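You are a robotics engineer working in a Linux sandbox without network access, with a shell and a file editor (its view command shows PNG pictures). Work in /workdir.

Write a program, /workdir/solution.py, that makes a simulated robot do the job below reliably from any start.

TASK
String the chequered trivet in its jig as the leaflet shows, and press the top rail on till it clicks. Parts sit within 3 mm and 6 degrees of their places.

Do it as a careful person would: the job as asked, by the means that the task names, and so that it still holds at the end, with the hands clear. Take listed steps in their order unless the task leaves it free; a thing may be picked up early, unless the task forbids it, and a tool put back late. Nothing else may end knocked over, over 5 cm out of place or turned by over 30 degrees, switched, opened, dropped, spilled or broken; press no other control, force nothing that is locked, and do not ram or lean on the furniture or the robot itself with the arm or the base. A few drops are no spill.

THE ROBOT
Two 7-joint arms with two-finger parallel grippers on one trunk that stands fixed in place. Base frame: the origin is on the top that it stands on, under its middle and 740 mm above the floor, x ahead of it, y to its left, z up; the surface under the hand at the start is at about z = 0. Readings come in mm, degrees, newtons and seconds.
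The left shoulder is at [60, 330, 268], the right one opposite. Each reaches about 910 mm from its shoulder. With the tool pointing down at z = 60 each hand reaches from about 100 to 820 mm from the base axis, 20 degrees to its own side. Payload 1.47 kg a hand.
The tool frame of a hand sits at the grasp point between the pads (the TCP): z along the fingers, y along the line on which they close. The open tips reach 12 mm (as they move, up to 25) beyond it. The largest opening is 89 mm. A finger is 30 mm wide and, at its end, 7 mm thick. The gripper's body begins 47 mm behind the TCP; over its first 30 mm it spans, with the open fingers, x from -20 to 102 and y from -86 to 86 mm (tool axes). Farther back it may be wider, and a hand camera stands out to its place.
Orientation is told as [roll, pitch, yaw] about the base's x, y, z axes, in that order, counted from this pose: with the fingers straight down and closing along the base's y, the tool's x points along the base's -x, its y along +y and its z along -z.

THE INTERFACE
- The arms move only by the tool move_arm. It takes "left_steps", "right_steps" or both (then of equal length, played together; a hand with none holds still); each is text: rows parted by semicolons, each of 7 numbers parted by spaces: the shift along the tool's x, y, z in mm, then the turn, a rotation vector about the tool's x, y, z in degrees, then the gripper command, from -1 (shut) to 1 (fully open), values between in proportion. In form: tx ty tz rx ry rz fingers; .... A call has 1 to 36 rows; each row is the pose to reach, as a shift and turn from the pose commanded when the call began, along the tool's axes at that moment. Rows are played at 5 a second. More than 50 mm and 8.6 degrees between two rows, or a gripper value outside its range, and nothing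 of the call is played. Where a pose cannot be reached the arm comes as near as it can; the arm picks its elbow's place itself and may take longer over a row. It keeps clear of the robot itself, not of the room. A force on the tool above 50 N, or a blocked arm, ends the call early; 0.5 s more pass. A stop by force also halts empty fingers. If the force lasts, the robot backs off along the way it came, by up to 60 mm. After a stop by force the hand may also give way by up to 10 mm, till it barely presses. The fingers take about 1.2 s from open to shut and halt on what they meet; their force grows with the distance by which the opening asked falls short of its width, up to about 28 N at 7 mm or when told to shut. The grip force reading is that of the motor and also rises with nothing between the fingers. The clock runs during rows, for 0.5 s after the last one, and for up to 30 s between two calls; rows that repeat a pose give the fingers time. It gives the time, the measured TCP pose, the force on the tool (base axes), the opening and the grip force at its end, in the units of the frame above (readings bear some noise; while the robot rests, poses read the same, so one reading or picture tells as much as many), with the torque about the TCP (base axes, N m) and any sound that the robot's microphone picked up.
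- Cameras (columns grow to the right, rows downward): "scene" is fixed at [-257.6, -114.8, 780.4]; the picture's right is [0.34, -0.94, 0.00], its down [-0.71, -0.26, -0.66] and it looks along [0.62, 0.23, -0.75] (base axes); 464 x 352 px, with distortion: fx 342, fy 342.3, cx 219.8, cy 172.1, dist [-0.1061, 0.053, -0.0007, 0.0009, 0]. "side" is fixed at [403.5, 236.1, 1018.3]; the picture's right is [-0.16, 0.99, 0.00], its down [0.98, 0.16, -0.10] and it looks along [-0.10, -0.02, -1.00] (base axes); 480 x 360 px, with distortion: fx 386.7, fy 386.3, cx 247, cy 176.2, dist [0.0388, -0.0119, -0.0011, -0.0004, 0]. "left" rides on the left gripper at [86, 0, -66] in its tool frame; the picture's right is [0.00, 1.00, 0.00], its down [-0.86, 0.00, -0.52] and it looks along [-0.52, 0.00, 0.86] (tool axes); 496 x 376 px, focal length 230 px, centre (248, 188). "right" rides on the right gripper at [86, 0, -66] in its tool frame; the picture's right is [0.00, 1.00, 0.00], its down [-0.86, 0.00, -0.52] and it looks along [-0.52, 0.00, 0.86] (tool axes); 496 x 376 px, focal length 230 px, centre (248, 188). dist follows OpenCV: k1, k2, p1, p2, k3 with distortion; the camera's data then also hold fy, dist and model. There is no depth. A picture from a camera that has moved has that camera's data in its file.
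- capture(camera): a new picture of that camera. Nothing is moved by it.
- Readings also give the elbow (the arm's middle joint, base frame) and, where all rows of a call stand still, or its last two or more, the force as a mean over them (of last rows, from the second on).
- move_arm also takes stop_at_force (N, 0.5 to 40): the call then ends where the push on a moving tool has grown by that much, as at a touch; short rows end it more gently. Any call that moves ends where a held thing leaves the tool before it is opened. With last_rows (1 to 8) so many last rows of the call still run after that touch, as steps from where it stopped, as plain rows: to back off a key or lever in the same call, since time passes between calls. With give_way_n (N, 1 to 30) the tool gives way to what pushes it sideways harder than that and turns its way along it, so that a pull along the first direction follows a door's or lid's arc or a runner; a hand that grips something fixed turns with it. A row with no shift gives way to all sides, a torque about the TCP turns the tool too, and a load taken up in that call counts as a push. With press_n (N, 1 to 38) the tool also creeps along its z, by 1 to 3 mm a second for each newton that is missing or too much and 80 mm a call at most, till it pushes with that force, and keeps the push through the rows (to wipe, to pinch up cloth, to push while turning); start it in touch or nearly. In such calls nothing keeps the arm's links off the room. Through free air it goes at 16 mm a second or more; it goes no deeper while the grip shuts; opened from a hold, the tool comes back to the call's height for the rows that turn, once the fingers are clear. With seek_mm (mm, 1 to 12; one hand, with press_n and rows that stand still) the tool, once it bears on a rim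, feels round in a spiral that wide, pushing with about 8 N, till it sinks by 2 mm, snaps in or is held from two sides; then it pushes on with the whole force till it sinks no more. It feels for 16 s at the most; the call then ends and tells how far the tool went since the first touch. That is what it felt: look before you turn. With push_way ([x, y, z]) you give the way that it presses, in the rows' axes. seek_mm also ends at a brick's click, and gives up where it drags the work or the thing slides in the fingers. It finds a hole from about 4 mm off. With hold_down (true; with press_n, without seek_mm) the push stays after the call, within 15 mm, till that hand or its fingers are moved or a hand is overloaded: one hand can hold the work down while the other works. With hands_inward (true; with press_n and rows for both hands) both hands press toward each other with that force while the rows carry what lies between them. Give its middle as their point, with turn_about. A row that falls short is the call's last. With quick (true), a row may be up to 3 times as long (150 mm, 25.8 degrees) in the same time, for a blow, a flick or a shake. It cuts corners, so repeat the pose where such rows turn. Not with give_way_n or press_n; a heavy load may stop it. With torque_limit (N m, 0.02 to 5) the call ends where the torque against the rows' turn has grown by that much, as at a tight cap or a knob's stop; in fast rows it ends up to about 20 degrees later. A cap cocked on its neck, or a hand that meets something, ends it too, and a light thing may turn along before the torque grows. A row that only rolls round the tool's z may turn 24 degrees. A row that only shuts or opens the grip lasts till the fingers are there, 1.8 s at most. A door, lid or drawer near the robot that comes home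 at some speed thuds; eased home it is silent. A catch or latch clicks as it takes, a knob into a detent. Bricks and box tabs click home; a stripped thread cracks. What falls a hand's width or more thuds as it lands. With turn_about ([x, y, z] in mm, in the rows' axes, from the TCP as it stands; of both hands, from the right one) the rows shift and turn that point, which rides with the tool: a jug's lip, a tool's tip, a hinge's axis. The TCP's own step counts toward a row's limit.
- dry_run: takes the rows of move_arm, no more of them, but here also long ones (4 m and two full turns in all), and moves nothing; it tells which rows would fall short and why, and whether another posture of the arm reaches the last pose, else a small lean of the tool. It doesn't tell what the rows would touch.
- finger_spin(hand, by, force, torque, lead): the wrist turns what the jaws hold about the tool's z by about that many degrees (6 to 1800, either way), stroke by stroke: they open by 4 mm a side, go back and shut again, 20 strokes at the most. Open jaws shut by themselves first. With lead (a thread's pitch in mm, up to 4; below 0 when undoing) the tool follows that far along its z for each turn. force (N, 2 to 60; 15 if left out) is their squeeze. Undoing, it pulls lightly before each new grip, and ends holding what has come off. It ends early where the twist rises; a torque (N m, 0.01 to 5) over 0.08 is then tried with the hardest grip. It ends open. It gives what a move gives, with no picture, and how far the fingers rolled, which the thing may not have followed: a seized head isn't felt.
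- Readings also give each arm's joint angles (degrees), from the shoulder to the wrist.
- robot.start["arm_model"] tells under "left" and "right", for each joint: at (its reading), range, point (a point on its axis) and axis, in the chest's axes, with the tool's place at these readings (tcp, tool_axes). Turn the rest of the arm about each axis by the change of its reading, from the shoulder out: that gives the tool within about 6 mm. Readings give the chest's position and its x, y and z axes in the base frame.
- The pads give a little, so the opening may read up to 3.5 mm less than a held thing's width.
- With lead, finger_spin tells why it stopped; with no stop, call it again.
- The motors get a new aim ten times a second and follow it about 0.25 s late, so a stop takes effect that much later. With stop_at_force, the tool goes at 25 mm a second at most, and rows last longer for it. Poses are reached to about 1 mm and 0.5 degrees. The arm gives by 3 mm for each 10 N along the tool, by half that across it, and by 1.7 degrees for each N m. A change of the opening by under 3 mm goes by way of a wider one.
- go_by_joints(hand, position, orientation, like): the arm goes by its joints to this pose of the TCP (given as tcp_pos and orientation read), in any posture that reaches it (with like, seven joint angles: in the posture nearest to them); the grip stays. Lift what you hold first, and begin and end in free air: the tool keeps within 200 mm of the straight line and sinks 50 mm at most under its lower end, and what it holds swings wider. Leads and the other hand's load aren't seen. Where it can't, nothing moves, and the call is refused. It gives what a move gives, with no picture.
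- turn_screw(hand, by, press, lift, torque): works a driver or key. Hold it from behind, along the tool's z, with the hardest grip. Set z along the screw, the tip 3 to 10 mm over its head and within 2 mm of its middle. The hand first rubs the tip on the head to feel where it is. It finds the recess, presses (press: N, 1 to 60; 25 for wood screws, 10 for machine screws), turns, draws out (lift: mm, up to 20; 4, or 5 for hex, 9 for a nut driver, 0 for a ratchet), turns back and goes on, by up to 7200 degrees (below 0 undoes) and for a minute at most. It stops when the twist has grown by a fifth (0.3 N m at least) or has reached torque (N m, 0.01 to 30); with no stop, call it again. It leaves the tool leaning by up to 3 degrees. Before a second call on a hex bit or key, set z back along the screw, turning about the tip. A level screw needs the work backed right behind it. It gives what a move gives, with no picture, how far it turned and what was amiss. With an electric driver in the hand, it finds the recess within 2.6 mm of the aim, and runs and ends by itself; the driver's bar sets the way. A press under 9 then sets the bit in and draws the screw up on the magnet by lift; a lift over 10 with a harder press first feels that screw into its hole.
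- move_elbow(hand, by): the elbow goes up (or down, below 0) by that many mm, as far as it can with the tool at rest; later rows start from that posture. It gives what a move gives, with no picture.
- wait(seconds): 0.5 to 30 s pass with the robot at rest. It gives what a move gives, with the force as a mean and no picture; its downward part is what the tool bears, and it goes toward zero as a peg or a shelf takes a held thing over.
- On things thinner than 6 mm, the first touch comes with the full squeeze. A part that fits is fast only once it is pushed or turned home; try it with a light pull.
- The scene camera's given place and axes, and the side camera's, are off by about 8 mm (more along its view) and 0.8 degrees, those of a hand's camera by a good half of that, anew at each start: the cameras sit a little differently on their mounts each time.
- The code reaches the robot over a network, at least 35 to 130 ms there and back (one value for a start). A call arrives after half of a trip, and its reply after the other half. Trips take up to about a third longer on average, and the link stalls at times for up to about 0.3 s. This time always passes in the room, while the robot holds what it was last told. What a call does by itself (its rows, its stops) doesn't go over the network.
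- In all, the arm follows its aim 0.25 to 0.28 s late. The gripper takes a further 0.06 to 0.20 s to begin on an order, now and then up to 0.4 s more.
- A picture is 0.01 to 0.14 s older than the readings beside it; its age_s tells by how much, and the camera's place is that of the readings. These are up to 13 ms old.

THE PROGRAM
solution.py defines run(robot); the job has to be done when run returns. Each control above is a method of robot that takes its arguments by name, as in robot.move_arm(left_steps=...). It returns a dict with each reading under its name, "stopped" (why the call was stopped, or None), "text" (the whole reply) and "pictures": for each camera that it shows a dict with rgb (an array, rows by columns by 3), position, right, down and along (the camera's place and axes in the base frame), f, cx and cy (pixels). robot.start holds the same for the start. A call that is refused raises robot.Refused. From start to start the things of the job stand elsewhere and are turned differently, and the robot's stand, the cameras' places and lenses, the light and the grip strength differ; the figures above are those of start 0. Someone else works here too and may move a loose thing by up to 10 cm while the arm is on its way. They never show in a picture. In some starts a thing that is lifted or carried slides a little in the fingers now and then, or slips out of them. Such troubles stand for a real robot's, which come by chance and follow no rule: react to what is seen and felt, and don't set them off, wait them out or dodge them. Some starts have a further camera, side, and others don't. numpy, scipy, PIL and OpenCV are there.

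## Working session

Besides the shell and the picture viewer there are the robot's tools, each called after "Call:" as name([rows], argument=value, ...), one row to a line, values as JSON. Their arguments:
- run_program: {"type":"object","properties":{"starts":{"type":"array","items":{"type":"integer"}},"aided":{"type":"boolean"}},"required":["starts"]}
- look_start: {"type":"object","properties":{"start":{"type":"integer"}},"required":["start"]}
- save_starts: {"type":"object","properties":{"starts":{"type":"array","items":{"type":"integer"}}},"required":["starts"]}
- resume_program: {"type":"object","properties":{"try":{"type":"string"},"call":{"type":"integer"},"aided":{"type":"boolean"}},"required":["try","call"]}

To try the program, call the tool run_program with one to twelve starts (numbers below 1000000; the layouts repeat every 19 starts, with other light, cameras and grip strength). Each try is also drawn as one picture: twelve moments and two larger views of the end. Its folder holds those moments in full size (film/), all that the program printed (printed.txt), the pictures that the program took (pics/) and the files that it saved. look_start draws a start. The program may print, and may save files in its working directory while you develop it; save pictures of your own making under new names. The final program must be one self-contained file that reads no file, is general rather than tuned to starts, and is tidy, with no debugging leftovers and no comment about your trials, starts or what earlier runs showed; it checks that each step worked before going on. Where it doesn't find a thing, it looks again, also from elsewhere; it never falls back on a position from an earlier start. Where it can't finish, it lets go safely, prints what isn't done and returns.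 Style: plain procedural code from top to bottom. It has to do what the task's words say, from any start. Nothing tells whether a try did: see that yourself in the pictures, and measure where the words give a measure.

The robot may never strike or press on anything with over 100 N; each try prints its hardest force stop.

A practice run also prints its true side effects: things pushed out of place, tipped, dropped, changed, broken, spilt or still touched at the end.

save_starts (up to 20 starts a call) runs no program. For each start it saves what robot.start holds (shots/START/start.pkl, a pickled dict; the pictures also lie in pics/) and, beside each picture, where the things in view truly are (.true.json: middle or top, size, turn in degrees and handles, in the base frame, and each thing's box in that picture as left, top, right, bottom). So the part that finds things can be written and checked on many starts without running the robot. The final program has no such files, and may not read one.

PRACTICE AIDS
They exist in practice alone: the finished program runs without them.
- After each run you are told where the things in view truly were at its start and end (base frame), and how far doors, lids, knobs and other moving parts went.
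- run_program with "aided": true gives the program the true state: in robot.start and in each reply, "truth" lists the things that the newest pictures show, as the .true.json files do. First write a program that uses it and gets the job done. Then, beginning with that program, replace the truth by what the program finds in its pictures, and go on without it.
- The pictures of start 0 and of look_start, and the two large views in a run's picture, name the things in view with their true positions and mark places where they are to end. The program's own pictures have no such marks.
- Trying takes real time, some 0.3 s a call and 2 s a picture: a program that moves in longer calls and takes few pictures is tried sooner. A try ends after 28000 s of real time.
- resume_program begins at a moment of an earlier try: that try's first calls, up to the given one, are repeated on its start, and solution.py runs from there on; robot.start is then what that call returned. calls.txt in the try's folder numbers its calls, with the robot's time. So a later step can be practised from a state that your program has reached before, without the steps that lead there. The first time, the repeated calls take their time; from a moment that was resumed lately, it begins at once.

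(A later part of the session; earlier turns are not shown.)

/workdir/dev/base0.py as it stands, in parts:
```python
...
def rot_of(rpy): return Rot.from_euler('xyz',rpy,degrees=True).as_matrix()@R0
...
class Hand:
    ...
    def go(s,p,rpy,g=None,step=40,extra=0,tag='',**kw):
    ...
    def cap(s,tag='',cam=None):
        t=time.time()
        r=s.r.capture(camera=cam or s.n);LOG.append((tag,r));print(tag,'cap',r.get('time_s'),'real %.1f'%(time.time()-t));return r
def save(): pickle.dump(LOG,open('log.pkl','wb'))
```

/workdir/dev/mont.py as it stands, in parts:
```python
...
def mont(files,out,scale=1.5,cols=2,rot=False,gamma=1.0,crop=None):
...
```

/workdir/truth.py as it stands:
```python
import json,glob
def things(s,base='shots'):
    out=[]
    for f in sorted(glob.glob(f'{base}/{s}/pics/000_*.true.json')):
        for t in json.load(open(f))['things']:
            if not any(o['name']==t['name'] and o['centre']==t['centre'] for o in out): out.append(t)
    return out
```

View /workdir/v/a.png

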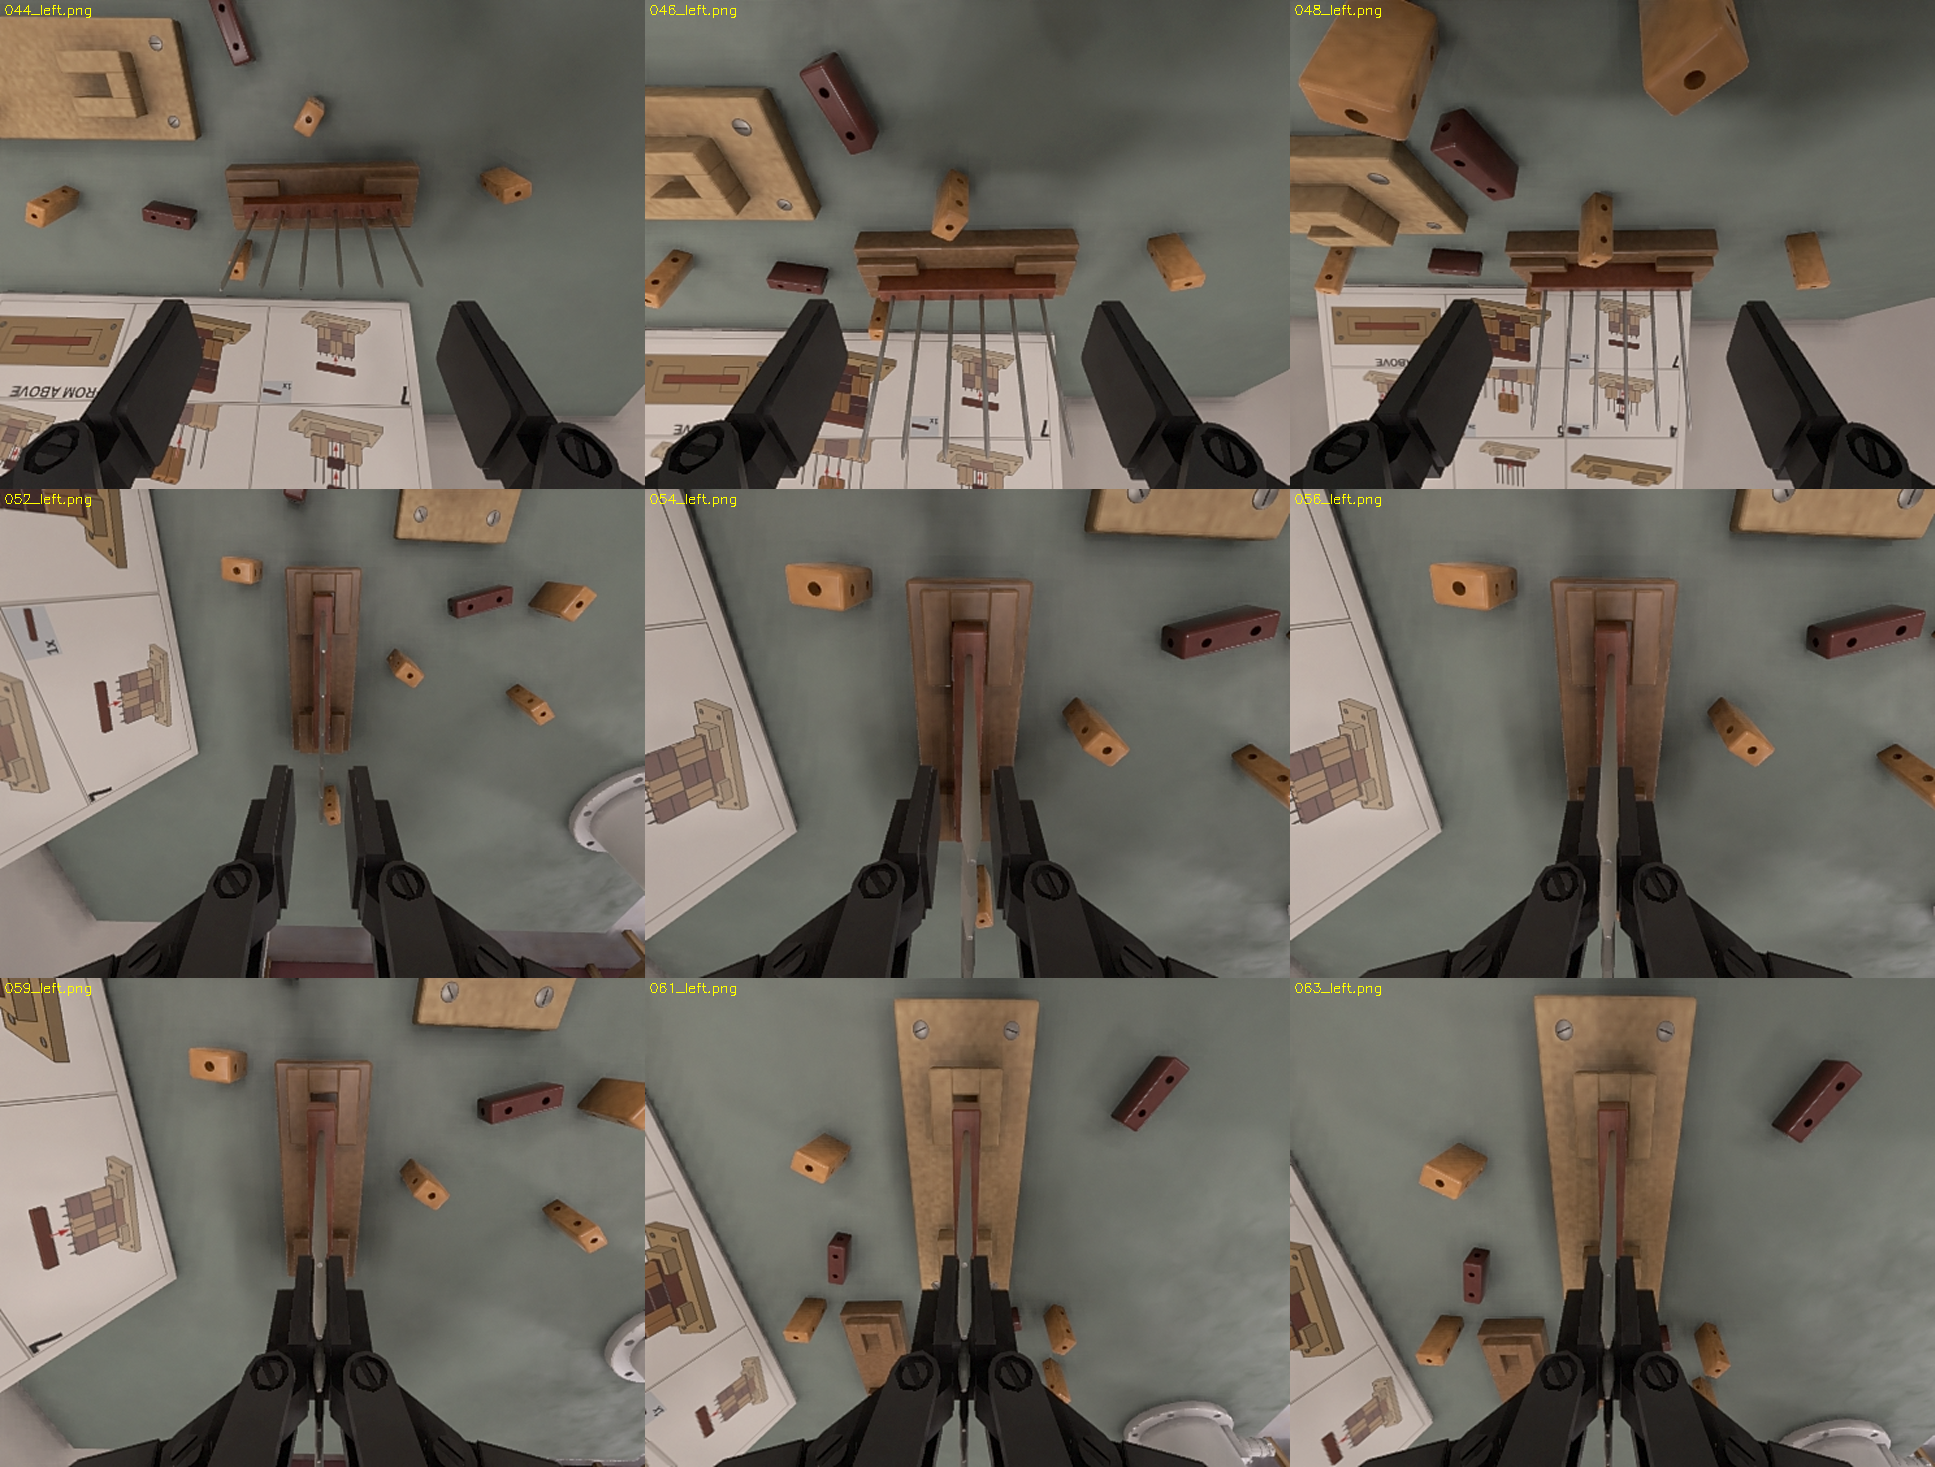

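```bash
cd /workdir; tail -14 runs/005_start17/calls.txt; cat dev/base0.py > solution.py; cat >> solution.py <<'E'
def G(gap): return gap/44.4-1
def tr(r,name):
    for t in r['truth']:
        if t['name']==name: print('    TRUE',t['name'],t['centre'],t['yaw'],t['tilt'],t['foot_top_z'])
def run(robot):
    L=Hand(robot,'left');R=Hand(robot,'right')
    L.p=np.array([410,182,86.]);L.R=rot_of([0,0,92]);L.g=-1
    for z in [89,92,96,100,110,130,130]:
        L.go([410,182,z],[0,0,92],tag='lift',step=2);tr(L.cap('railG'),'rod rail')
    L.go([330,-9.7,130],[0,0,90],tag='over',step=20);tr(L.cap('railH'),'rod rail')
    L.go([330,-9.7,180],[0,0,90],tag='over',step=40);tr(L.cap('railH'),'rod rail')
    L.go([330,-9.7,125],[0,0,90],tag='over',step=40);tr(L.cap('railH'),'rod rail')
    r=L.go([330,-9.7,75],[0,0,90],tag='down',step=2,stop_at_force=4);tr(L.cap('railI'),'rod rail')
    save()
E
```

```text
41 41.3 s capture
42 42.6 s move_arm
43 45.6 s move_arm
44 45.6 s capture
45 47.6 s move_arm
46 47.6 s capture
47 49.6 s move_arm
48 49.7 s capture
49 51.2 s move_arm
50 51.3 s capture
51 54.2 s move_arm
52 54.2 s capture
53 55.4 s move_arm
54 55.5 s capture
```

Call:
resume_program(try="runs/005_start17", call=48, aided=true)

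```text
start 17: the program ran to its end; ended at 68 s after 22 calls; force stops 0; side effects: tv comb is still touched; picture: runs/006_start17/film.png
truly, at the start (base frame, mm): rod rail middle [410.0, 182.0, 72.0], turned -88.0 degrees; large pale block middle [394.0, 321.0, 19.0], turned -70.0 degrees; large dark block middle [299.0, 126.0, 10.0], turned -163.0 degrees; large pale block middle [416.0, -32.0, 19.0], turned 150.0 degrees; large dark block middle [195.0, -191.0, 10.0], turned -69.0 degrees; large pale block middle [248.0, 121.0, 19.0], turned -114.0 degrees; large dark block middle [226.0, -67.0, 10.0], turned -118.0 degrees; large pale block middle [238.0, 200.0, 19.0], turned 136.0 degrees; large dark block middle [428.0, 54.0, 10.0], turned 77.0 degrees; large pale block middle [465.0, 112.0, 19.0], turned 174.0 degrees; large dark block middle [497.0, -278.0, 10.0], turned 148.0 degrees; large pale block middle [347.0, 173.0, 19.0], turned -31.0 degrees; large dark block middle [321.0, -284.0, 10.0], turned 138.0 degrees; top rail middle [414.0, -218.0, 10.0], turned 96.0 degrees; rail holder middle [410.0, 182.0, 13.0], turned -88.0 degrees; trivet leaflet middle [620.0, 61.0, 133.0], turned -91.0 degrees
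truly, at the end (base frame, mm): rod rail middle [330.0, -10.0, 81.0], turned -90.0 degrees; large pale block middle [394.0, 321.0, 19.0], turned -70.0 degrees; large dark block middle [299.0, 126.0, 10.0], turned -163.0 degrees; large pale block middle [416.0, -32.0, 19.0], turned 150.0 degrees; large dark block middle [195.0, -191.0, 10.0], turned -69.0 degrees; large pale block middle [248.0, 121.0, 19.0], turned -114.0 degrees; large dark block middle [226.0, -67.0, 10.0], turned -118.0 degrees; large pale block middle [238.0, 200.0, 19.0], turned 136.0 degrees; large dark block middle [428.0, 54.0, 10.0], turned 77.0 degrees; large pale block middle [465.0, 112.0, 19.0], turned 174.0 degrees; large dark block middle [497.0, -278.0, 10.0], turned 148.0 degrees; large pale block middle [347.0, 173.0, 19.0], turned -31.0 degrees; large dark block middle [321.0, -284.0, 10.0], turned 138.0 degrees; top rail middle [414.0, -218.0, 10.0], turned 96.0 degrees; rail holder middle [410.0, 182.0, 13.0], turned -88.0 degrees; trivet leaflet middle [620.0, 61.0, 133.0], turned -91.0 degrees
2
railG cap None real 1.7
    TRUE rod rail [410.0, 183.0, 72.0] -88.0 0 [18.0, 126.0]
lift left cmd [410 182  92] [0, 0, 92] -> [410.3, 182.0, 91.7] [0.0, 0.1, 91.9] F [-0.7, -0.4, -0.4] gap 2.9 24.3 t 51.7 None [] real 2.4
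railG cap None real 1.2
    TRUE rod rail [410.0, 183.0, 75.0] -88.0 0 [21.0, 129.0]
lift left cmd [410 182  96] [0, 0, 92] -> [410.6, 181.3, 96.0] [0.0, 0.1, 91.9] F [0.7, -0.2, -0.4] gap 2.9 24.8 t 52.7 None [] real 2.5
railG cap None real 1.1
    TRUE rod rail [411.0, 182.0, 79.0] -88.0 0 [25.0, 134.0]
lift left cmd [410 182 100] [0, 0, 92] -> [410.4, 182.5, 99.6] [0.0, 0.1, 92.0] F [-0.1, -0.3, -0.5] gap 2.9 24.5 t 53.7 None [] real 2.3
railG cap None real 1.2
    TRUE rod rail [411.0, 184.0, 83.0] -88.0 0 [29.0, 137.0]
lift left cmd [410 182 110] [0, 0, 92] -> [409.5, 181.9, 108.8] [0.0, 0.1, 92.0] F [0.3, -0.1, -0.6] gap 2.9 24.8 t 55.3 None [] real 3.8
railG cap None real 1.1
    TRUE rod rail [410.0, 183.0, 92.0] -88.0 0 [38.0, 146.0]
lift left cmd [410 182 130] [0, 0, 92] -> [409.9, 183.0, 130.0] [0.0, 0.1, 91.9] F [0.7, 0.1, -0.8] gap 2.9 24.4 t 57.9 None [] real 6.4
railG cap None real 1.7
    TRUE rod rail [410.0, 184.0, 113.0] -88.0 0 [59.0, 168.0]
lift left cmd [410 182 130] [0, 0, 92] -> [409.9, 183.1, 129.8] [0.0, 0.1, 92.0] F [-0.5, -0.1, -0.4] gap 2.9 24.6 t 58.7 None [] real 1.8
railG cap None real 1.1
    TRUE rod rail [410.0, 184.0, 113.0] -88.0 0 [59.0, 167.0]
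over left cmd [330.   -9.7 130. ] [0, 0, 90] -> [330.3, -10.2, 129.9] [-0.1, 0.0, 90.0] F [-0.8, 0.4, -0.5] gap 2.9 25.2 t 61.5 None [] real 6.5
railH cap None real 1.2
    TRUE rod rail [330.0, -9.0, 113.0] -90.0 0 [59.0, 167.0]
over left cmd [330.   -9.7 180. ] [0, 0, 90] -> [330.4, -9.4, 178.6] [-0.1, 0.0, 90.0] F [0.5, 1.0, -0.7] gap 2.9 25.2 t 62.5 None [] real 2.7
railH cap None real 1.3
    TRUE rod rail [330.0, -9.0, 162.0] -90.0 0 [108.0, 217.0]
over left cmd [330.   -9.7 125. ] [0, 0, 90] -> [329.4, -8.9, 125.0] [-0.1, 0.1, 90.0] F [0.3, -0.9, -0.2] gap 2.9 25.7 t 63.7 None [] real 3.0
railH cap None real 1.9
    TRUE rod rail [330.0, -8.0, 109.0] -90.0 0 [54.0, 163.0]
down left cmd [330.   -9.7  75. ] [0, 0, 90] -> [330.1, -10.4, 97.9] [-0.1, 0.1, 90.0] F [0.0, -0.7, -0.3] gap 2.9 24.7 t 67.5 stopped in row 16 (left hand): the force on the tool changed by as much as was asked; the commanded pose now lies on the row's line, as far along as the tool got [] real 9.0
railI cap None real 1.3
    TRUE rod rail [330.0, -10.0, 81.0] -90.0 0 [27.0, 136.0]
```

Call:
save_starts(starts=[19,20,21,22,26,31,36,55,74,93,112,1000,2001,3002,4003,5004,6005,7006,8007,9008])

```text
shots/19: start.pkl, pics/000_scene.true.json, pics/000_right.true.json, pics/000_left.true.json, pics/000_side.true.json
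shots/20: start.pkl, pics/000_scene.true.json, pics/000_right.true.json, pics/000_left.true.json, pics/000_side.true.json
shots/21: start.pkl, pics/000_scene.true.json, pics/000_right.true.json, pics/000_left.true.json, pics/000_side.true.json
shots/22: start.pkl, pics/000_scene.true.json, pics/000_right.true.json, pics/000_left.true.json, pics/000_side.true.json
shots/26: start.pkl, pics/000_scene.true.json, pics/000_right.true.json, pics/000_left.true.json, pics/000_side.true.json
shots/31: start.pkl, pics/000_scene.true.json, pics/000_right.true.json, pics/000_left.true.json, pics/000_side.true.json
shots/36: start.pkl, pics/000_scene.true.json, pics/000_right.true.json, pics/000_left.true.json, pics/000_side.true.json
shots/55: start.pkl, pics/000_scene.true.json, pics/000_right.true.json, pics/000_left.true.json, pics/000_side.true.json
shots/74: start.pkl, pics/000_scene.true.json, pics/000_right.true.json, pics/000_left.true.json, pics/000_side.true.json
shots/93: start.pkl, pics/000_scene.true.json, pics/000_right.true.json, pics/000_left.true.json, pics/000_side.true.json
shots/112: start.pkl, pics/000_scene.true.json, pics/000_right.true.json, pics/000_left.true.json, pics/000_side.true.json
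shots/1000: start.pkl, pics/000_scene.true.json, pics/000_right.true.json, pics/000_left.true.json, pics/000_side.true.json
shots/2001: start.pkl, pics/000_scene.true.json, pics/000_right.true.json, pics/000_left.true.json, pics/000_side.true.json
shots/3002: start.pkl, pics/000_scene.true.json, pics/000_right.true.json, pics/000_left.true.json, pics/000_side.true.json
shots/4003: start.pkl, pics/000_scene.true.json, pics/000_right.true.json, pics/000_left.true.json, pics/000_side.true.json
shots/5004: start.pkl, pics/000_scene.true.json, pics/000_right.true.json, pics/000_left.true.json, pics/000_side.true.json
shots/6005: start.pkl, pics/000_scene.true.json, pics/000_right.true.json, pics/000_left.true.json, pics/000_side.true.json
shots/7006: start.pkl, pics/000_scene.true.json, pics/000_right.true.json, pics/000_left.true.json, pics/000_side.true.json
shots/8007: start.pkl, pics/000_scene.true.json, pics/000_right.true.json, pics/000_left.true.json, pics/000_side.true.json
shots/9008: start.pkl, pics/000_scene.true.json, pics/000_right.true.json, pics/000_left.true.json, pics/000_side.true.json
```

```bash
cd /workdir; python3 -c "
from truth import *
import pickle,os,cv2,numpy as np
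S=[19, 20, 21, 22, 26, 31, 36, 55, 74, 93, 112, 1000, 2001, 3002, 4003, 5004, 6005, 7006, 8007, 9008]
for s in S:
    st=pickle.load(open(f'shots/{s}/start.pkl','rb'))
    A={(t['name'],tuple(t['centre']),t['yaw']) for t in things(s)};B={(t['name'],tuple(t['centre']),t['yaw']) for t in things(s%19)}
    print(s,s%19,len(A),len(A&B),list(st['pictures']),st['left_tcp_pos'],st['right_tcp_pos'],st['pictures']['scene']['position'],st['pictures']['left']['f'],st['pictures']['right']['f'],[(t['centre'],t['yaw']) for t in things(s) if t['name']=='rod rail'])
import sys; sys.path.insert(0,'dev')
from mont import mont
mont([f'shots/{s}/pics/000_right.png' for s in S],'v/a.png',0.75,5)
"
```

```text
19 0 16 16 ['scene', 'right', 'left', 'side'] [466.3, 439.0, 270.8] [533.0, -22.9, 307.3] [-1016.2  -323.4   962.8] 230.5 230.5 [([523.0, 174.0, 72.0], -153.0)]
20 1 16 9 ['scene', 'right', 'left', 'side'] [370.6, 126.7, 331.5] [353.5, -168.8, 349.1] [ 328.5 -813.3  697. ] 230.5 230.5 [([416.0, 227.0, 72.0], -79.0)]
21 2 16 16 ['scene', 'right', 'left', 'side'] [438.1, 148.6, 251.5] [410.6, -213.3, 267.8] [269.6 719.7 660.9] 230.5 230.5 [([431.0, 191.0, 72.0], -88.0)]
22 3 16 16 ['scene', 'right', 'left', 'side'] [391.2, 393.0, 352.6] [518.2, -19.3, 287.6] [ 562.5 -563.5  688. ] 230.5 230.5 [([398.0, 356.0, 72.0], -103.0)]
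26 7 16 16 ['scene', 'right', 'left', 'side'] [447.1, 119.5, 269.5] [336.0, -200.9, 355.0] [ 500.  -728.1  615.3] 230.5 230.5 [([400.0, 210.0, 72.0], -90.0)]
31 12 16 15 ['scene', 'right', 'left', 'side'] [68.1, 730.6, 330.6] [388.9, 45.9, 326.2] [ -45.8 -263.   725.4] 230.5 230.5 [([324.0, 574.0, 72.0], -105.0)]
36 17 16 16 ['scene', 'right', 'left', 'side'] [443.4, 132.8, 251.2] [415.8, -203.7, 319.9] [223.6 643.1 805.7] 230.5 230.5 [([410.0, 182.0, 72.0], -88.0)]
55 17 16 16 ['scene', 'right', 'left', 'side'] [445.0, 127.0, 271.6] [434.4, -159.5, 250.0] [ 87.8 705.5 711.4] 230.5 230.5 [([410.0, 182.0, 72.0], -88.0)]
74 17 16 16 ['scene', 'right', 'left', 'side'] [374.6, 114.5, 329.7] [401.6, -230.0, 328.6] [-115.7 -386.7  882.2] 230.5 230.5 [([410.0, 182.0, 72.0], -88.0)]
93 17 16 16 ['scene', 'right', 'left', 'side'] [415.9, 203.2, 256.4] [432.6, -164.7, 273.5] [ -69.2 -405.2  894.1] 230.5 230.5 [([410.0, 182.0, 72.0], -88.0)]
112 17 16 13 ['scene', 'right', 'left', 'side'] [376.8, 106.1, 340.7] [347.1, -181.1, 333.9] [262.6 793.4 601. ] 230.5 230.5 [([410.0, 182.0, 72.0], -88.0)]
1000 12 16 10 ['scene', 'right', 'left', 'side'] [186.5, 710.0, 355.0] [385.5, 69.4, 325.9] [ 480.3 1137.  1109. ] 230.5 230.5 [([324.0, 574.0, 72.0], -105.0)]
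2001 6 16 11 ['scene', 'right', 'left', 'side'] [434.9, 413.0, 245.9] [549.7, -37.8, 282.7] [ 569.8 -790.6  982.3] 230.5 230.5 [([386.0, 269.0, 72.0], -108.0)]
3002 0 16 16 ['scene', 'right', 'left', 'side'] [448.0, 350.0, 247.5] [462.4, -21.7, 340.5] [-378.4  119.3  741.1] 230.5 230.5 [([523.0, 174.0, 72.0], -153.0)]
4003 13 16 13 ['scene', 'right', 'left', 'side'] [376.5, 269.2, 337.4] [446.0, -123.0, 285.5] [ 334.2 -666.7  743.5] 230.5 230.5 [([419.0, 248.0, 72.0], -97.0)]
5004 7 16 16 ['scene', 'right', 'left', 'side'] [435.1, 158.2, 248.0] [338.2, -197.3, 343.5] [-96.8  -4.5 775.2] 230.5 230.5 [([400.0, 210.0, 72.0], -90.0)]
6005 1 16 16 ['scene', 'right', 'left', 'side'] [443.9, 131.1, 251.6] [390.5, -248.3, 296.1] [ 97.3 677.  678.8] 230.5 230.5 [([416.0, 228.0, 72.0], -79.0)]
7006 14 16 13 ['scene', 'right', 'left', 'side'] [367.3, 136.5, 323.9] [355.0, -165.7, 354.4] [-252.9  427.2  858.6] 230.5 230.5 [([357.0, 151.0, 72.0], -72.0)]
8007 8 16 11 ['scene', 'right', 'left', 'side'] [367.1, 282.2, 332.7] [441.7, -138.0, 294.3] [ 422.  -706.   659.4] 230.5 230.5 [([412.0, 165.0, 72.0], -89.0)]
9008 2 16 16 ['scene', 'right', 'left', 'side'] [424.1, 185.8, 304.8] [415.6, -203.5, 273.2] [ 34.9 703.3 669.5] 230.5 230.5 [([431.0, 191.0, 72.0], -88.0)]
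```

View /workdir/v/a.png

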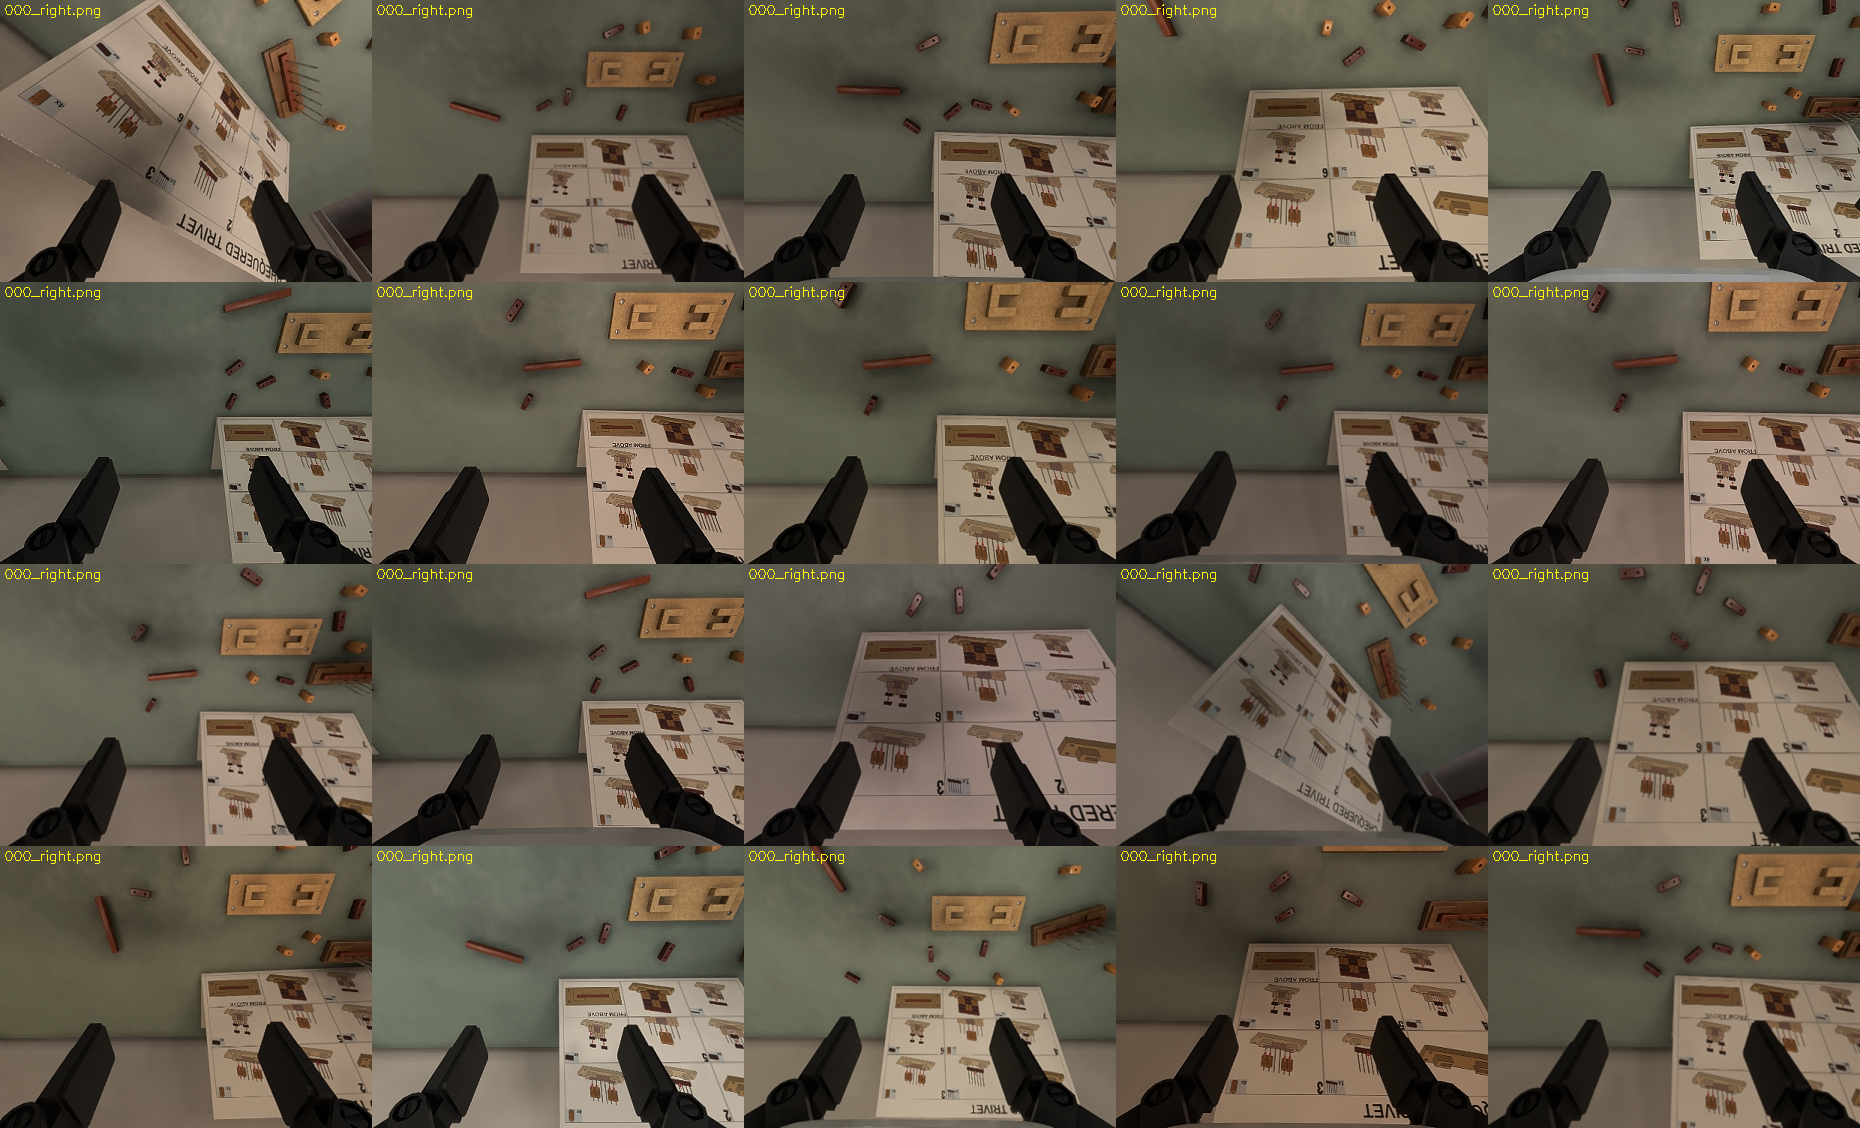

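```bash
cd /workdir; cat dev/base0.py > solution.py; cat >> solution.py <<'E'
def G(gap): return gap/44.4-1
def tr(r,name,near):
    T=[t for t in r['truth'] if name in t['name']]
    if not T: print('    none'); return
    t=min(T,key=lambda t:np.linalg.norm(np.array(t['centre'][:2])-near[:2]))
    print('    TRUE',t['name'],t['centre'],t['yaw'],t['tilt'],t['foot_top_z'],[l for l in r['text'].split('\n') if 'sound' in l or 'click' in l or 'thud' in l]);return t
def sync(H,r):
    if r['stopped']: H.p[2]=r[H.n+'_tcp_pos'][2]
def run(robot):
    t0=time.time()
    L=Hand(robot,'left');R=Hand(robot,'right')
    R.go([330,-400,300],[0,0,0],tag='park')
    L.go([410,182,200],[0,0,92],tag='x',g=G(20))
    L.go([410,182,86],[0,0,92],tag='x',step=20)
    L.go([410,182,86],[0,0,92],g=-1,tag='grip');tr(L.cap('railF'),'rod rail',L.p)
    tr(L.go([410,182,130],[0,0,92],tag='lift',step=10),'rod rail',L.p);tr(L.cap('railG'),'rod rail',L.p)
    r=L.go([330,-9.7,130],[0,0,90],tag='over',step=30);t=tr(L.cap('railH'),'rod rail',L.p)
    dy=t['centre'][1]-r['left_tcp_pos'][1];dz=t['foot_top_z'][0]-r['left_tcp_pos'][2]
    L.go([330,-9.7-dy,33-dz],[0,0,90],tag='over',step=10)
    r=L.go([330,-9.7-dy,12-dz],[0,0,90],tag='down',step=3,stop_at_force=10);sync(L,r);tr(r,'rod rail',L.p)
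    L.go(L.p,[0,0,90],g=G(20),tag='open')
    L.go([330,-9.7,190],[0,0,90],tag='up',step=30);tr(L.cap('railI'),'rod rail',L.p)
    for name,xy,yaw,zg,slot,zend in [('pale',[415.95,-31.46],150,36,-48.75,90),('pale',[248.06,121.59],66,36,-29.25,90),('dark',[298.83,125.63],17,27,0,80)]:
        L.go(xy+[190],[0,0,yaw],tag='over',g=G(30))
        L.go(xy+[zg],[0,0,yaw],tag='down',step=30)
        r=L.go(xy+[zg],[0,0,yaw],tag='grip',g=-1);tr(L.cap('gripped'),name,L.p)
        L.go(xy+[170],[0,0,yaw],tag='lift',step=25);tr(L.cap('lifted'),name,L.p)
        L.go([330,-9.7+slot,170],[0,0,90],tag='over',step=40)
        L.go([330,-9.7+slot,126+zg],[0,0,90],tag='near',step=10);tr(L.cap('near'),name,L.p)
        r=L.go([330,-9.7+slot,zend],[0,0,90],tag='thread',step=5,stop_at_force=6);sync(L,r);tr(L.cap('threaded'),name,L.p)
        tr(L.go(L.p,[0,0,90],g=G(22),tag='open'),name,L.p)
        L.go([330,-9.7+slot,190],[0,0,90],tag='up',step=30);tr(L.cap('after'),name,L.p)
    L.go([330,-10,170],[0,0,0],tag='x',g=1);L.go([300,-10,130],[0,-10,0],tag='x');L.cap('side')
    print('REAL',time.time()-t0,t0)
    save()
E
```

```text
(no output)
```

Call:
run_program(starts=[36,55], aided=true)

```text
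start 36: the program ran to its end; ended at 74 s after 59 calls; force stops 0; side effects: none; picture: runs/008_start36/film.png
truly, at the start (base frame, mm): rod rail middle [410.0, 182.0, 72.0], turned -88.0 degrees; large pale block middle [394.0, 321.0, 19.0], turned -70.0 degrees; large dark block middle [299.0, 126.0, 10.0], turned -163.0 degrees; large pale block middle [416.0, -32.0, 19.0], turned 150.0 degrees; large dark block middle [195.0, -191.0, 10.0], turned -69.0 degrees; large pale block middle [248.0, 121.0, 19.0], turned -114.0 degrees; large dark block middle [226.0, -67.0, 10.0], turned -118.0 degrees; large pale block middle [238.0, 200.0, 19.0], turned 136.0 degrees; large dark block middle [428.0, 54.0, 10.0], turned 77.0 degrees; large pale block middle [465.0, 112.0, 19.0], turned 174.0 degrees; large dark block middle [497.0, -278.0, 10.0], turned 148.0 degrees; large pale block middle [347.0, 173.0, 19.0], turned -31.0 degrees; large dark block middle [321.0, -284.0, 10.0], turned 138.0 degrees; top rail middle [414.0, -218.0, 10.0], turned 96.0 degrees; rail holder middle [410.0, 182.0, 13.0], turned -88.0 degrees; trivet leaflet middle [620.0, 61.0, 133.0], turned -91.0 degrees
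truly, at the end (base frame, mm): rod rail middle [330.0, -10.0, 68.0], turned -90.0 degrees; large pale block middle [394.0, 321.0, 19.0], turned -70.0 degrees; large dark block middle [331.0, -10.0, 43.0], turned -90.0 degrees; large pale block middle [330.0, -59.0, 52.0], turned 89.0 degrees; large dark block middle [195.0, -191.0, 10.0], turned -69.0 degrees; large pale block middle [329.0, -39.0, 52.0], turned -91.0 degrees; large dark block middle [226.0, -67.0, 10.0], turned -118.0 degrees; large pale block middle [238.0, 200.0, 19.0], turned 136.0 degrees; large dark block middle [428.0, 54.0, 10.0], turned 77.0 degrees; large pale block middle [465.0, 112.0, 19.0], turned 174.0 degrees; large dark block middle [497.0, -278.0, 10.0], turned 148.0 degrees; large pale block middle [347.0, 173.0, 19.0], turned -31.0 degrees; large dark block middle [321.0, -284.0, 10.0], turned 138.0 degrees; top rail middle [414.0, -218.0, 10.0], turned 96.0 degrees; rail holder middle [410.0, 182.0, 13.0], turned -88.0 degrees; trivet leaflet middle [620.0, 61.0, 133.0], turned -91.0 degrees
] real 2.4
    TRUE large pale block [329.0, -40.0, 52.0] -91.0 0 [33.0, 72.0] []
up left cmd [330. -39. 190.] [0, 0, 90] -> [329.2, -38.0, 187.9] [-0.2, -0.1, 90.1] F [-0.5, -0.2, 0.1] gap 21.7 0.0 t 51.1 None [] real 1.9
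after cap None real 1.0
    TRUE large pale block [329.0, -40.0, 52.0] -91.0 0 [33.0, 72.0] []
over left cmd [298.8 125.6 190. ] [0, 0, 17] -> [299.1, 125.5, 189.1] [0.1, -0.2, 16.9] F [0.2, -0.9, -0.5] gap 30.3 0.1 t 53.7 None [] real 3.8
down left cmd [298.8 125.6  27. ] [0, 0, 17] -> [299.0, 125.3, 26.8] [0.0, 0.0, 17.0] F [-0.3, -0.5, 0.4] gap 30.3 0.0 t 55.5 None [] real 3.2
grip left cmd [298.8 125.6  27. ] [0, 0, 17] -> [298.9, 125.5, 26.6] [0.0, 0.0, 17.0] F [1.7, 0.0, -0.1] gap 12.5 26.9 t 56.9 None [] real 2.5
gripped cap None real 0.9
    TRUE large dark block [299.0, 126.0, 10.0] -163.0 0 [0.0, 19.0] []
lift left cmd [298.8 125.6 170. ] [0, 0, 17] -> [298.1, 123.0, 170.0] [0.1, 0.0, 17.0] F [0.1, -1.3, 0.0] gap 12.5 26.8 t 58.7 None [] real 3.8
lifted cap None real 0.9
    TRUE large dark block [298.0, 123.0, 153.0] -163.0 0 [144.0, 163.0] []
over left cmd [330.   -9.7 170. ] [0, 0, 90] -> [330.8, -9.1, 170.3] [0.0, 0.1, 90.0] F [0.8, 0.4, 0.2] gap 12.5 27.3 t 61.6 None [] real 6.8
near left cmd [330.   -9.7 153. ] [0, 0, 90] -> [330.5, -8.8, 154.1] [-0.1, 0.1, 89.9] F [0.0, -0.9, -0.4] gap 12.5 26.8 t 62.7 None [] real 2.5
near cap None real 1.0
    TRUE large dark block [330.0, -9.0, 137.0] -90.0 0 [127.0, 147.0] []
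thread left cmd [330.   -9.7  80. ] [0, 0, 90] -> [330.2, -9.9, 80.3] [0.0, 0.1, 89.9] F [-0.7, 1.2, 0.5] gap 12.5 26.8 t 67.2 None [] real 10.8
threaded cap None real 1.3
    TRUE large dark block [330.0, -10.0, 63.0] -90.0 0 [54.0, 73.0] []
open left cmd [330.   -9.7  80. ] [0, 0, 90] -> [330.3, -9.9, 81.4] [-0.1, 0.1, 89.9] F [0.2, 0.7, -0.6] gap 21.5 0.0 t 68.2 None [] real 1.3
    TRUE large dark block [331.0, -10.0, 43.0] -90.0 0 [33.0, 52.0] []
up left cmd [330.   -9.7 190. ] [0, 0, 90] -> [331.0, -9.9, 190.4] [-0.1, 0.2, 89.9] F [0.3, 0.0, 0.3] gap 21.5 0.0 t 69.6 None [] real 2.0
after cap None real 0.9
    TRUE large dark block [331.0, -10.0, 43.0] -90.0 0 [33.0, 52.0] []
x left cmd [330 -10 170] [0, 0, 0] -> [329.7, -10.3, 170.1] [0.1, 0.2, 0.0] F [0.0, -0.1, -0.3] gap 88.3 0.1 t 72.6 None [] real 3.7
x left cmd [300 -10 130] [0, -10, 0] -> [299.7, -10.1, 130.6] [-0.2, -10.1, 0.0] F [0.3, -0.6, 0.9] gap 88.3 0.1 t 73.6 None [] real 1.7
side cap None real 0.9
REAL 158.32684755325317 1797965557.9549506

start 55: the program ran to its end; ended at 73 s after 59 calls; force stops 0; side effects: none; picture: runs/008_start55/film.png
truly, at the start (base frame, mm): rod rail middle [410.0, 182.0, 72.0], turned -88.0 degrees; large pale block middle [394.0, 321.0, 19.0], turned -70.0 degrees; large dark block middle [299.0, 126.0, 10.0], turned -163.0 degrees; large pale block middle [416.0, -32.0, 19.0], turned 150.0 degrees; large dark block middle [195.0, -191.0, 10.0], turned -69.0 degrees; large pale block middle [248.0, 121.0, 19.0], turned -114.0 degrees; large dark block middle [226.0, -67.0, 10.0], turned -118.0 degrees; large pale block middle [238.0, 200.0, 19.0], turned 136.0 degrees; large dark block middle [428.0, 54.0, 10.0], turned 77.0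 degrees; large pale block middle [465.0, 112.0, 19.0], turned 174.0 degrees; large dark block middle [497.0, -278.0, 10.0], turned 148.0 degrees; large pale block middle [347.0, 173.0, 19.0], turned -31.0 degrees; large dark block middle [321.0, -284.0, 10.0], turned 138.0 degrees; top rail middle [414.0, -218.0, 10.0], turned 96.0 degrees; trivet leaflet middle [620.0, 61.0, 133.0], turned -91.0 degrees; rail holder middle [410.0, 182.0, 13.0], turned -88.0 degrees
truly, at the end (base frame, mm): rod rail middle [330.0, -10.0, 68.0], turned -90.0 degrees; large pale block middle [394.0, 321.0, 19.0], turned -70.0 degrees; large dark block middle [330.0, -10.0, 43.0], turned -90.0 degrees; large pale block middle [330.0, -60.0, 52.0], turned 89.0 degrees; large dark block middle [195.0, -191.0, 10.0], turned -69.0 degrees; large pale block middle [331.0, -40.0, 52.0], turned -95.0 degrees; large dark block middle [226.0, -67.0, 10.0], turned -118.0 degrees; large pale block middle [238.0, 200.0, 19.0], turned 136.0 degrees; large dark block middle [428.0, 54.0, 10.0], turned 77.0 degrees; large pale block middle [465.0, 112.0, 19.0], turned 174.0 degrees; large dark block middle [497.0, -278.0, 10.0], turned 148.0 degrees; large pale block middle [347.0, 173.0, 19.0], turned -31.0 degrees; large dark block middle [321.0, -284.0, 10.0], turned 138.0 degrees; top rail middle [414.0, -218.0, 10.0], turned 96.0 degrees; rail holder middle [410.0, 182.0, 13.0], turned -88.0 degrees; trivet leaflet middle [620.0, 61.0, 133.0], turned -91.0 degrees
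] real 2.3
    TRUE large pale block [331.0, -40.0, 52.0] -95.0 0 [33.0, 72.0] []
up left cmd [330. -39. 190.] [0, 0, 90] -> [329.8, -38.8, 189.6] [0.1, 0.1, 90.0] F [0.0, 0.6, -0.8] gap 22.2 0.1 t 50.8 None [] real 2.1
after cap None real 1.0
    TRUE large pale block [331.0, -40.0, 52.0] -95.0 0 [33.0, 72.0] []
over left cmd [298.8 125.6 190. ] [0, 0, 17] -> [298.8, 125.0, 189.9] [-0.3, 0.1, 16.7] F [-0.1, 0.8, 0.4] gap 30.7 0.1 t 53.5 None [] real 3.4
down left cmd [298.8 125.6  27. ] [0, 0, 17] -> [298.6, 125.1, 27.7] [-0.2, 0.1, 16.9] F [0.3, -0.2, 0.0] gap 30.7 0.1 t 55.3 None [] real 3.1
grip left cmd [298.8 125.6  27. ] [0, 0, 17] -> [299.2, 125.7, 27.2] [-0.2, 0.1, 16.9] F [0.4, -0.4, 0.7] gap 12.1 28.0 t 56.6 None [] real 2.3
gripped cap None real 1.0
    TRUE large dark block [299.0, 126.0, 10.0] -163.0 0 [0.0, 19.0] []
lift left cmd [298.8 125.6 170. ] [0, 0, 17] -> [298.1, 125.6, 169.0] [0.1, 0.0, 16.8] F [0.4, -0.8, 0.1] gap 12.1 28.1 t 58.5 None [] real 4.5
lifted cap None real 1.4
    TRUE large dark block [298.0, 126.0, 152.0] -163.0 0 [142.0, 161.0] []
over left cmd [330.   -9.7 170. ] [0, 0, 90] -> [330.0, -10.5, 169.4] [0.2, 0.1, 89.7] F [0.2, -1.3, -1.2] gap 12.1 27.8 t 61.3 None [] real 4.8
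near left cmd [330.   -9.7 153. ] [0, 0, 90] -> [329.6, -10.1, 152.7] [0.2, 0.0, 89.7] F [0.1, 0.2, -0.6] gap 12.1 27.7 t 62.3 None [] real 1.6
near cap None real 1.0
    TRUE large dark block [329.0, -10.0, 135.0] -90.0 0 [125.0, 144.0] []
thread left cmd [330.   -9.7  80. ] [0, 0, 90] -> [330.3, -10.2, 79.7] [0.1, 0.1, 89.7] F [-0.1, 0.2, 0.4] gap 12.1 27.7 t 66.2 None [] real 8.2
threaded cap None real 1.5
    TRUE large dark block [330.0, -10.0, 62.0] -90.0 0 [52.0, 71.0] []
open left cmd [330.   -9.7  80. ] [0, 0, 90] -> [330.2, -10.1, 79.5] [0.2, 0.1, 89.7] F [-0.6, -0.5, 0.2] gap 21.6 0.2 t 67.8 None [] real 2.3
    TRUE large dark block [330.0, -10.0, 43.0] -90.0 0 [33.0, 52.0] []
up left cmd [330.   -9.7 190. ] [0, 0, 90] -> [330.9, -9.6, 188.9] [0.1, 0.1, 89.7] F [-0.6, 0.0, -0.1] gap 21.6 0.1 t 69.2 None [] real 1.8
after cap None real 1.0
    TRUE large dark block [330.0, -10.0, 43.0] -90.0 0 [33.0, 52.0] []
x left cmd [330 -10 170] [0, 0, 0] -> [330.1, -9.9, 169.2] [0.1, 0.2, -0.4] F [0.2, 0.0, -0.1] gap 88.7 0.1 t 72.2 None [] real 4.4
x left cmd [300 -10 130] [0, -10, 0] -> [299.6, -10.9, 129.5] [0.1, -9.7, -0.1] F [-0.3, 0.7, 0.3] gap 88.7 0.0 t 73.2 None [] real 1.6
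side cap None real 0.9
REAL 157.92078232765198 1797965561.2172859
```

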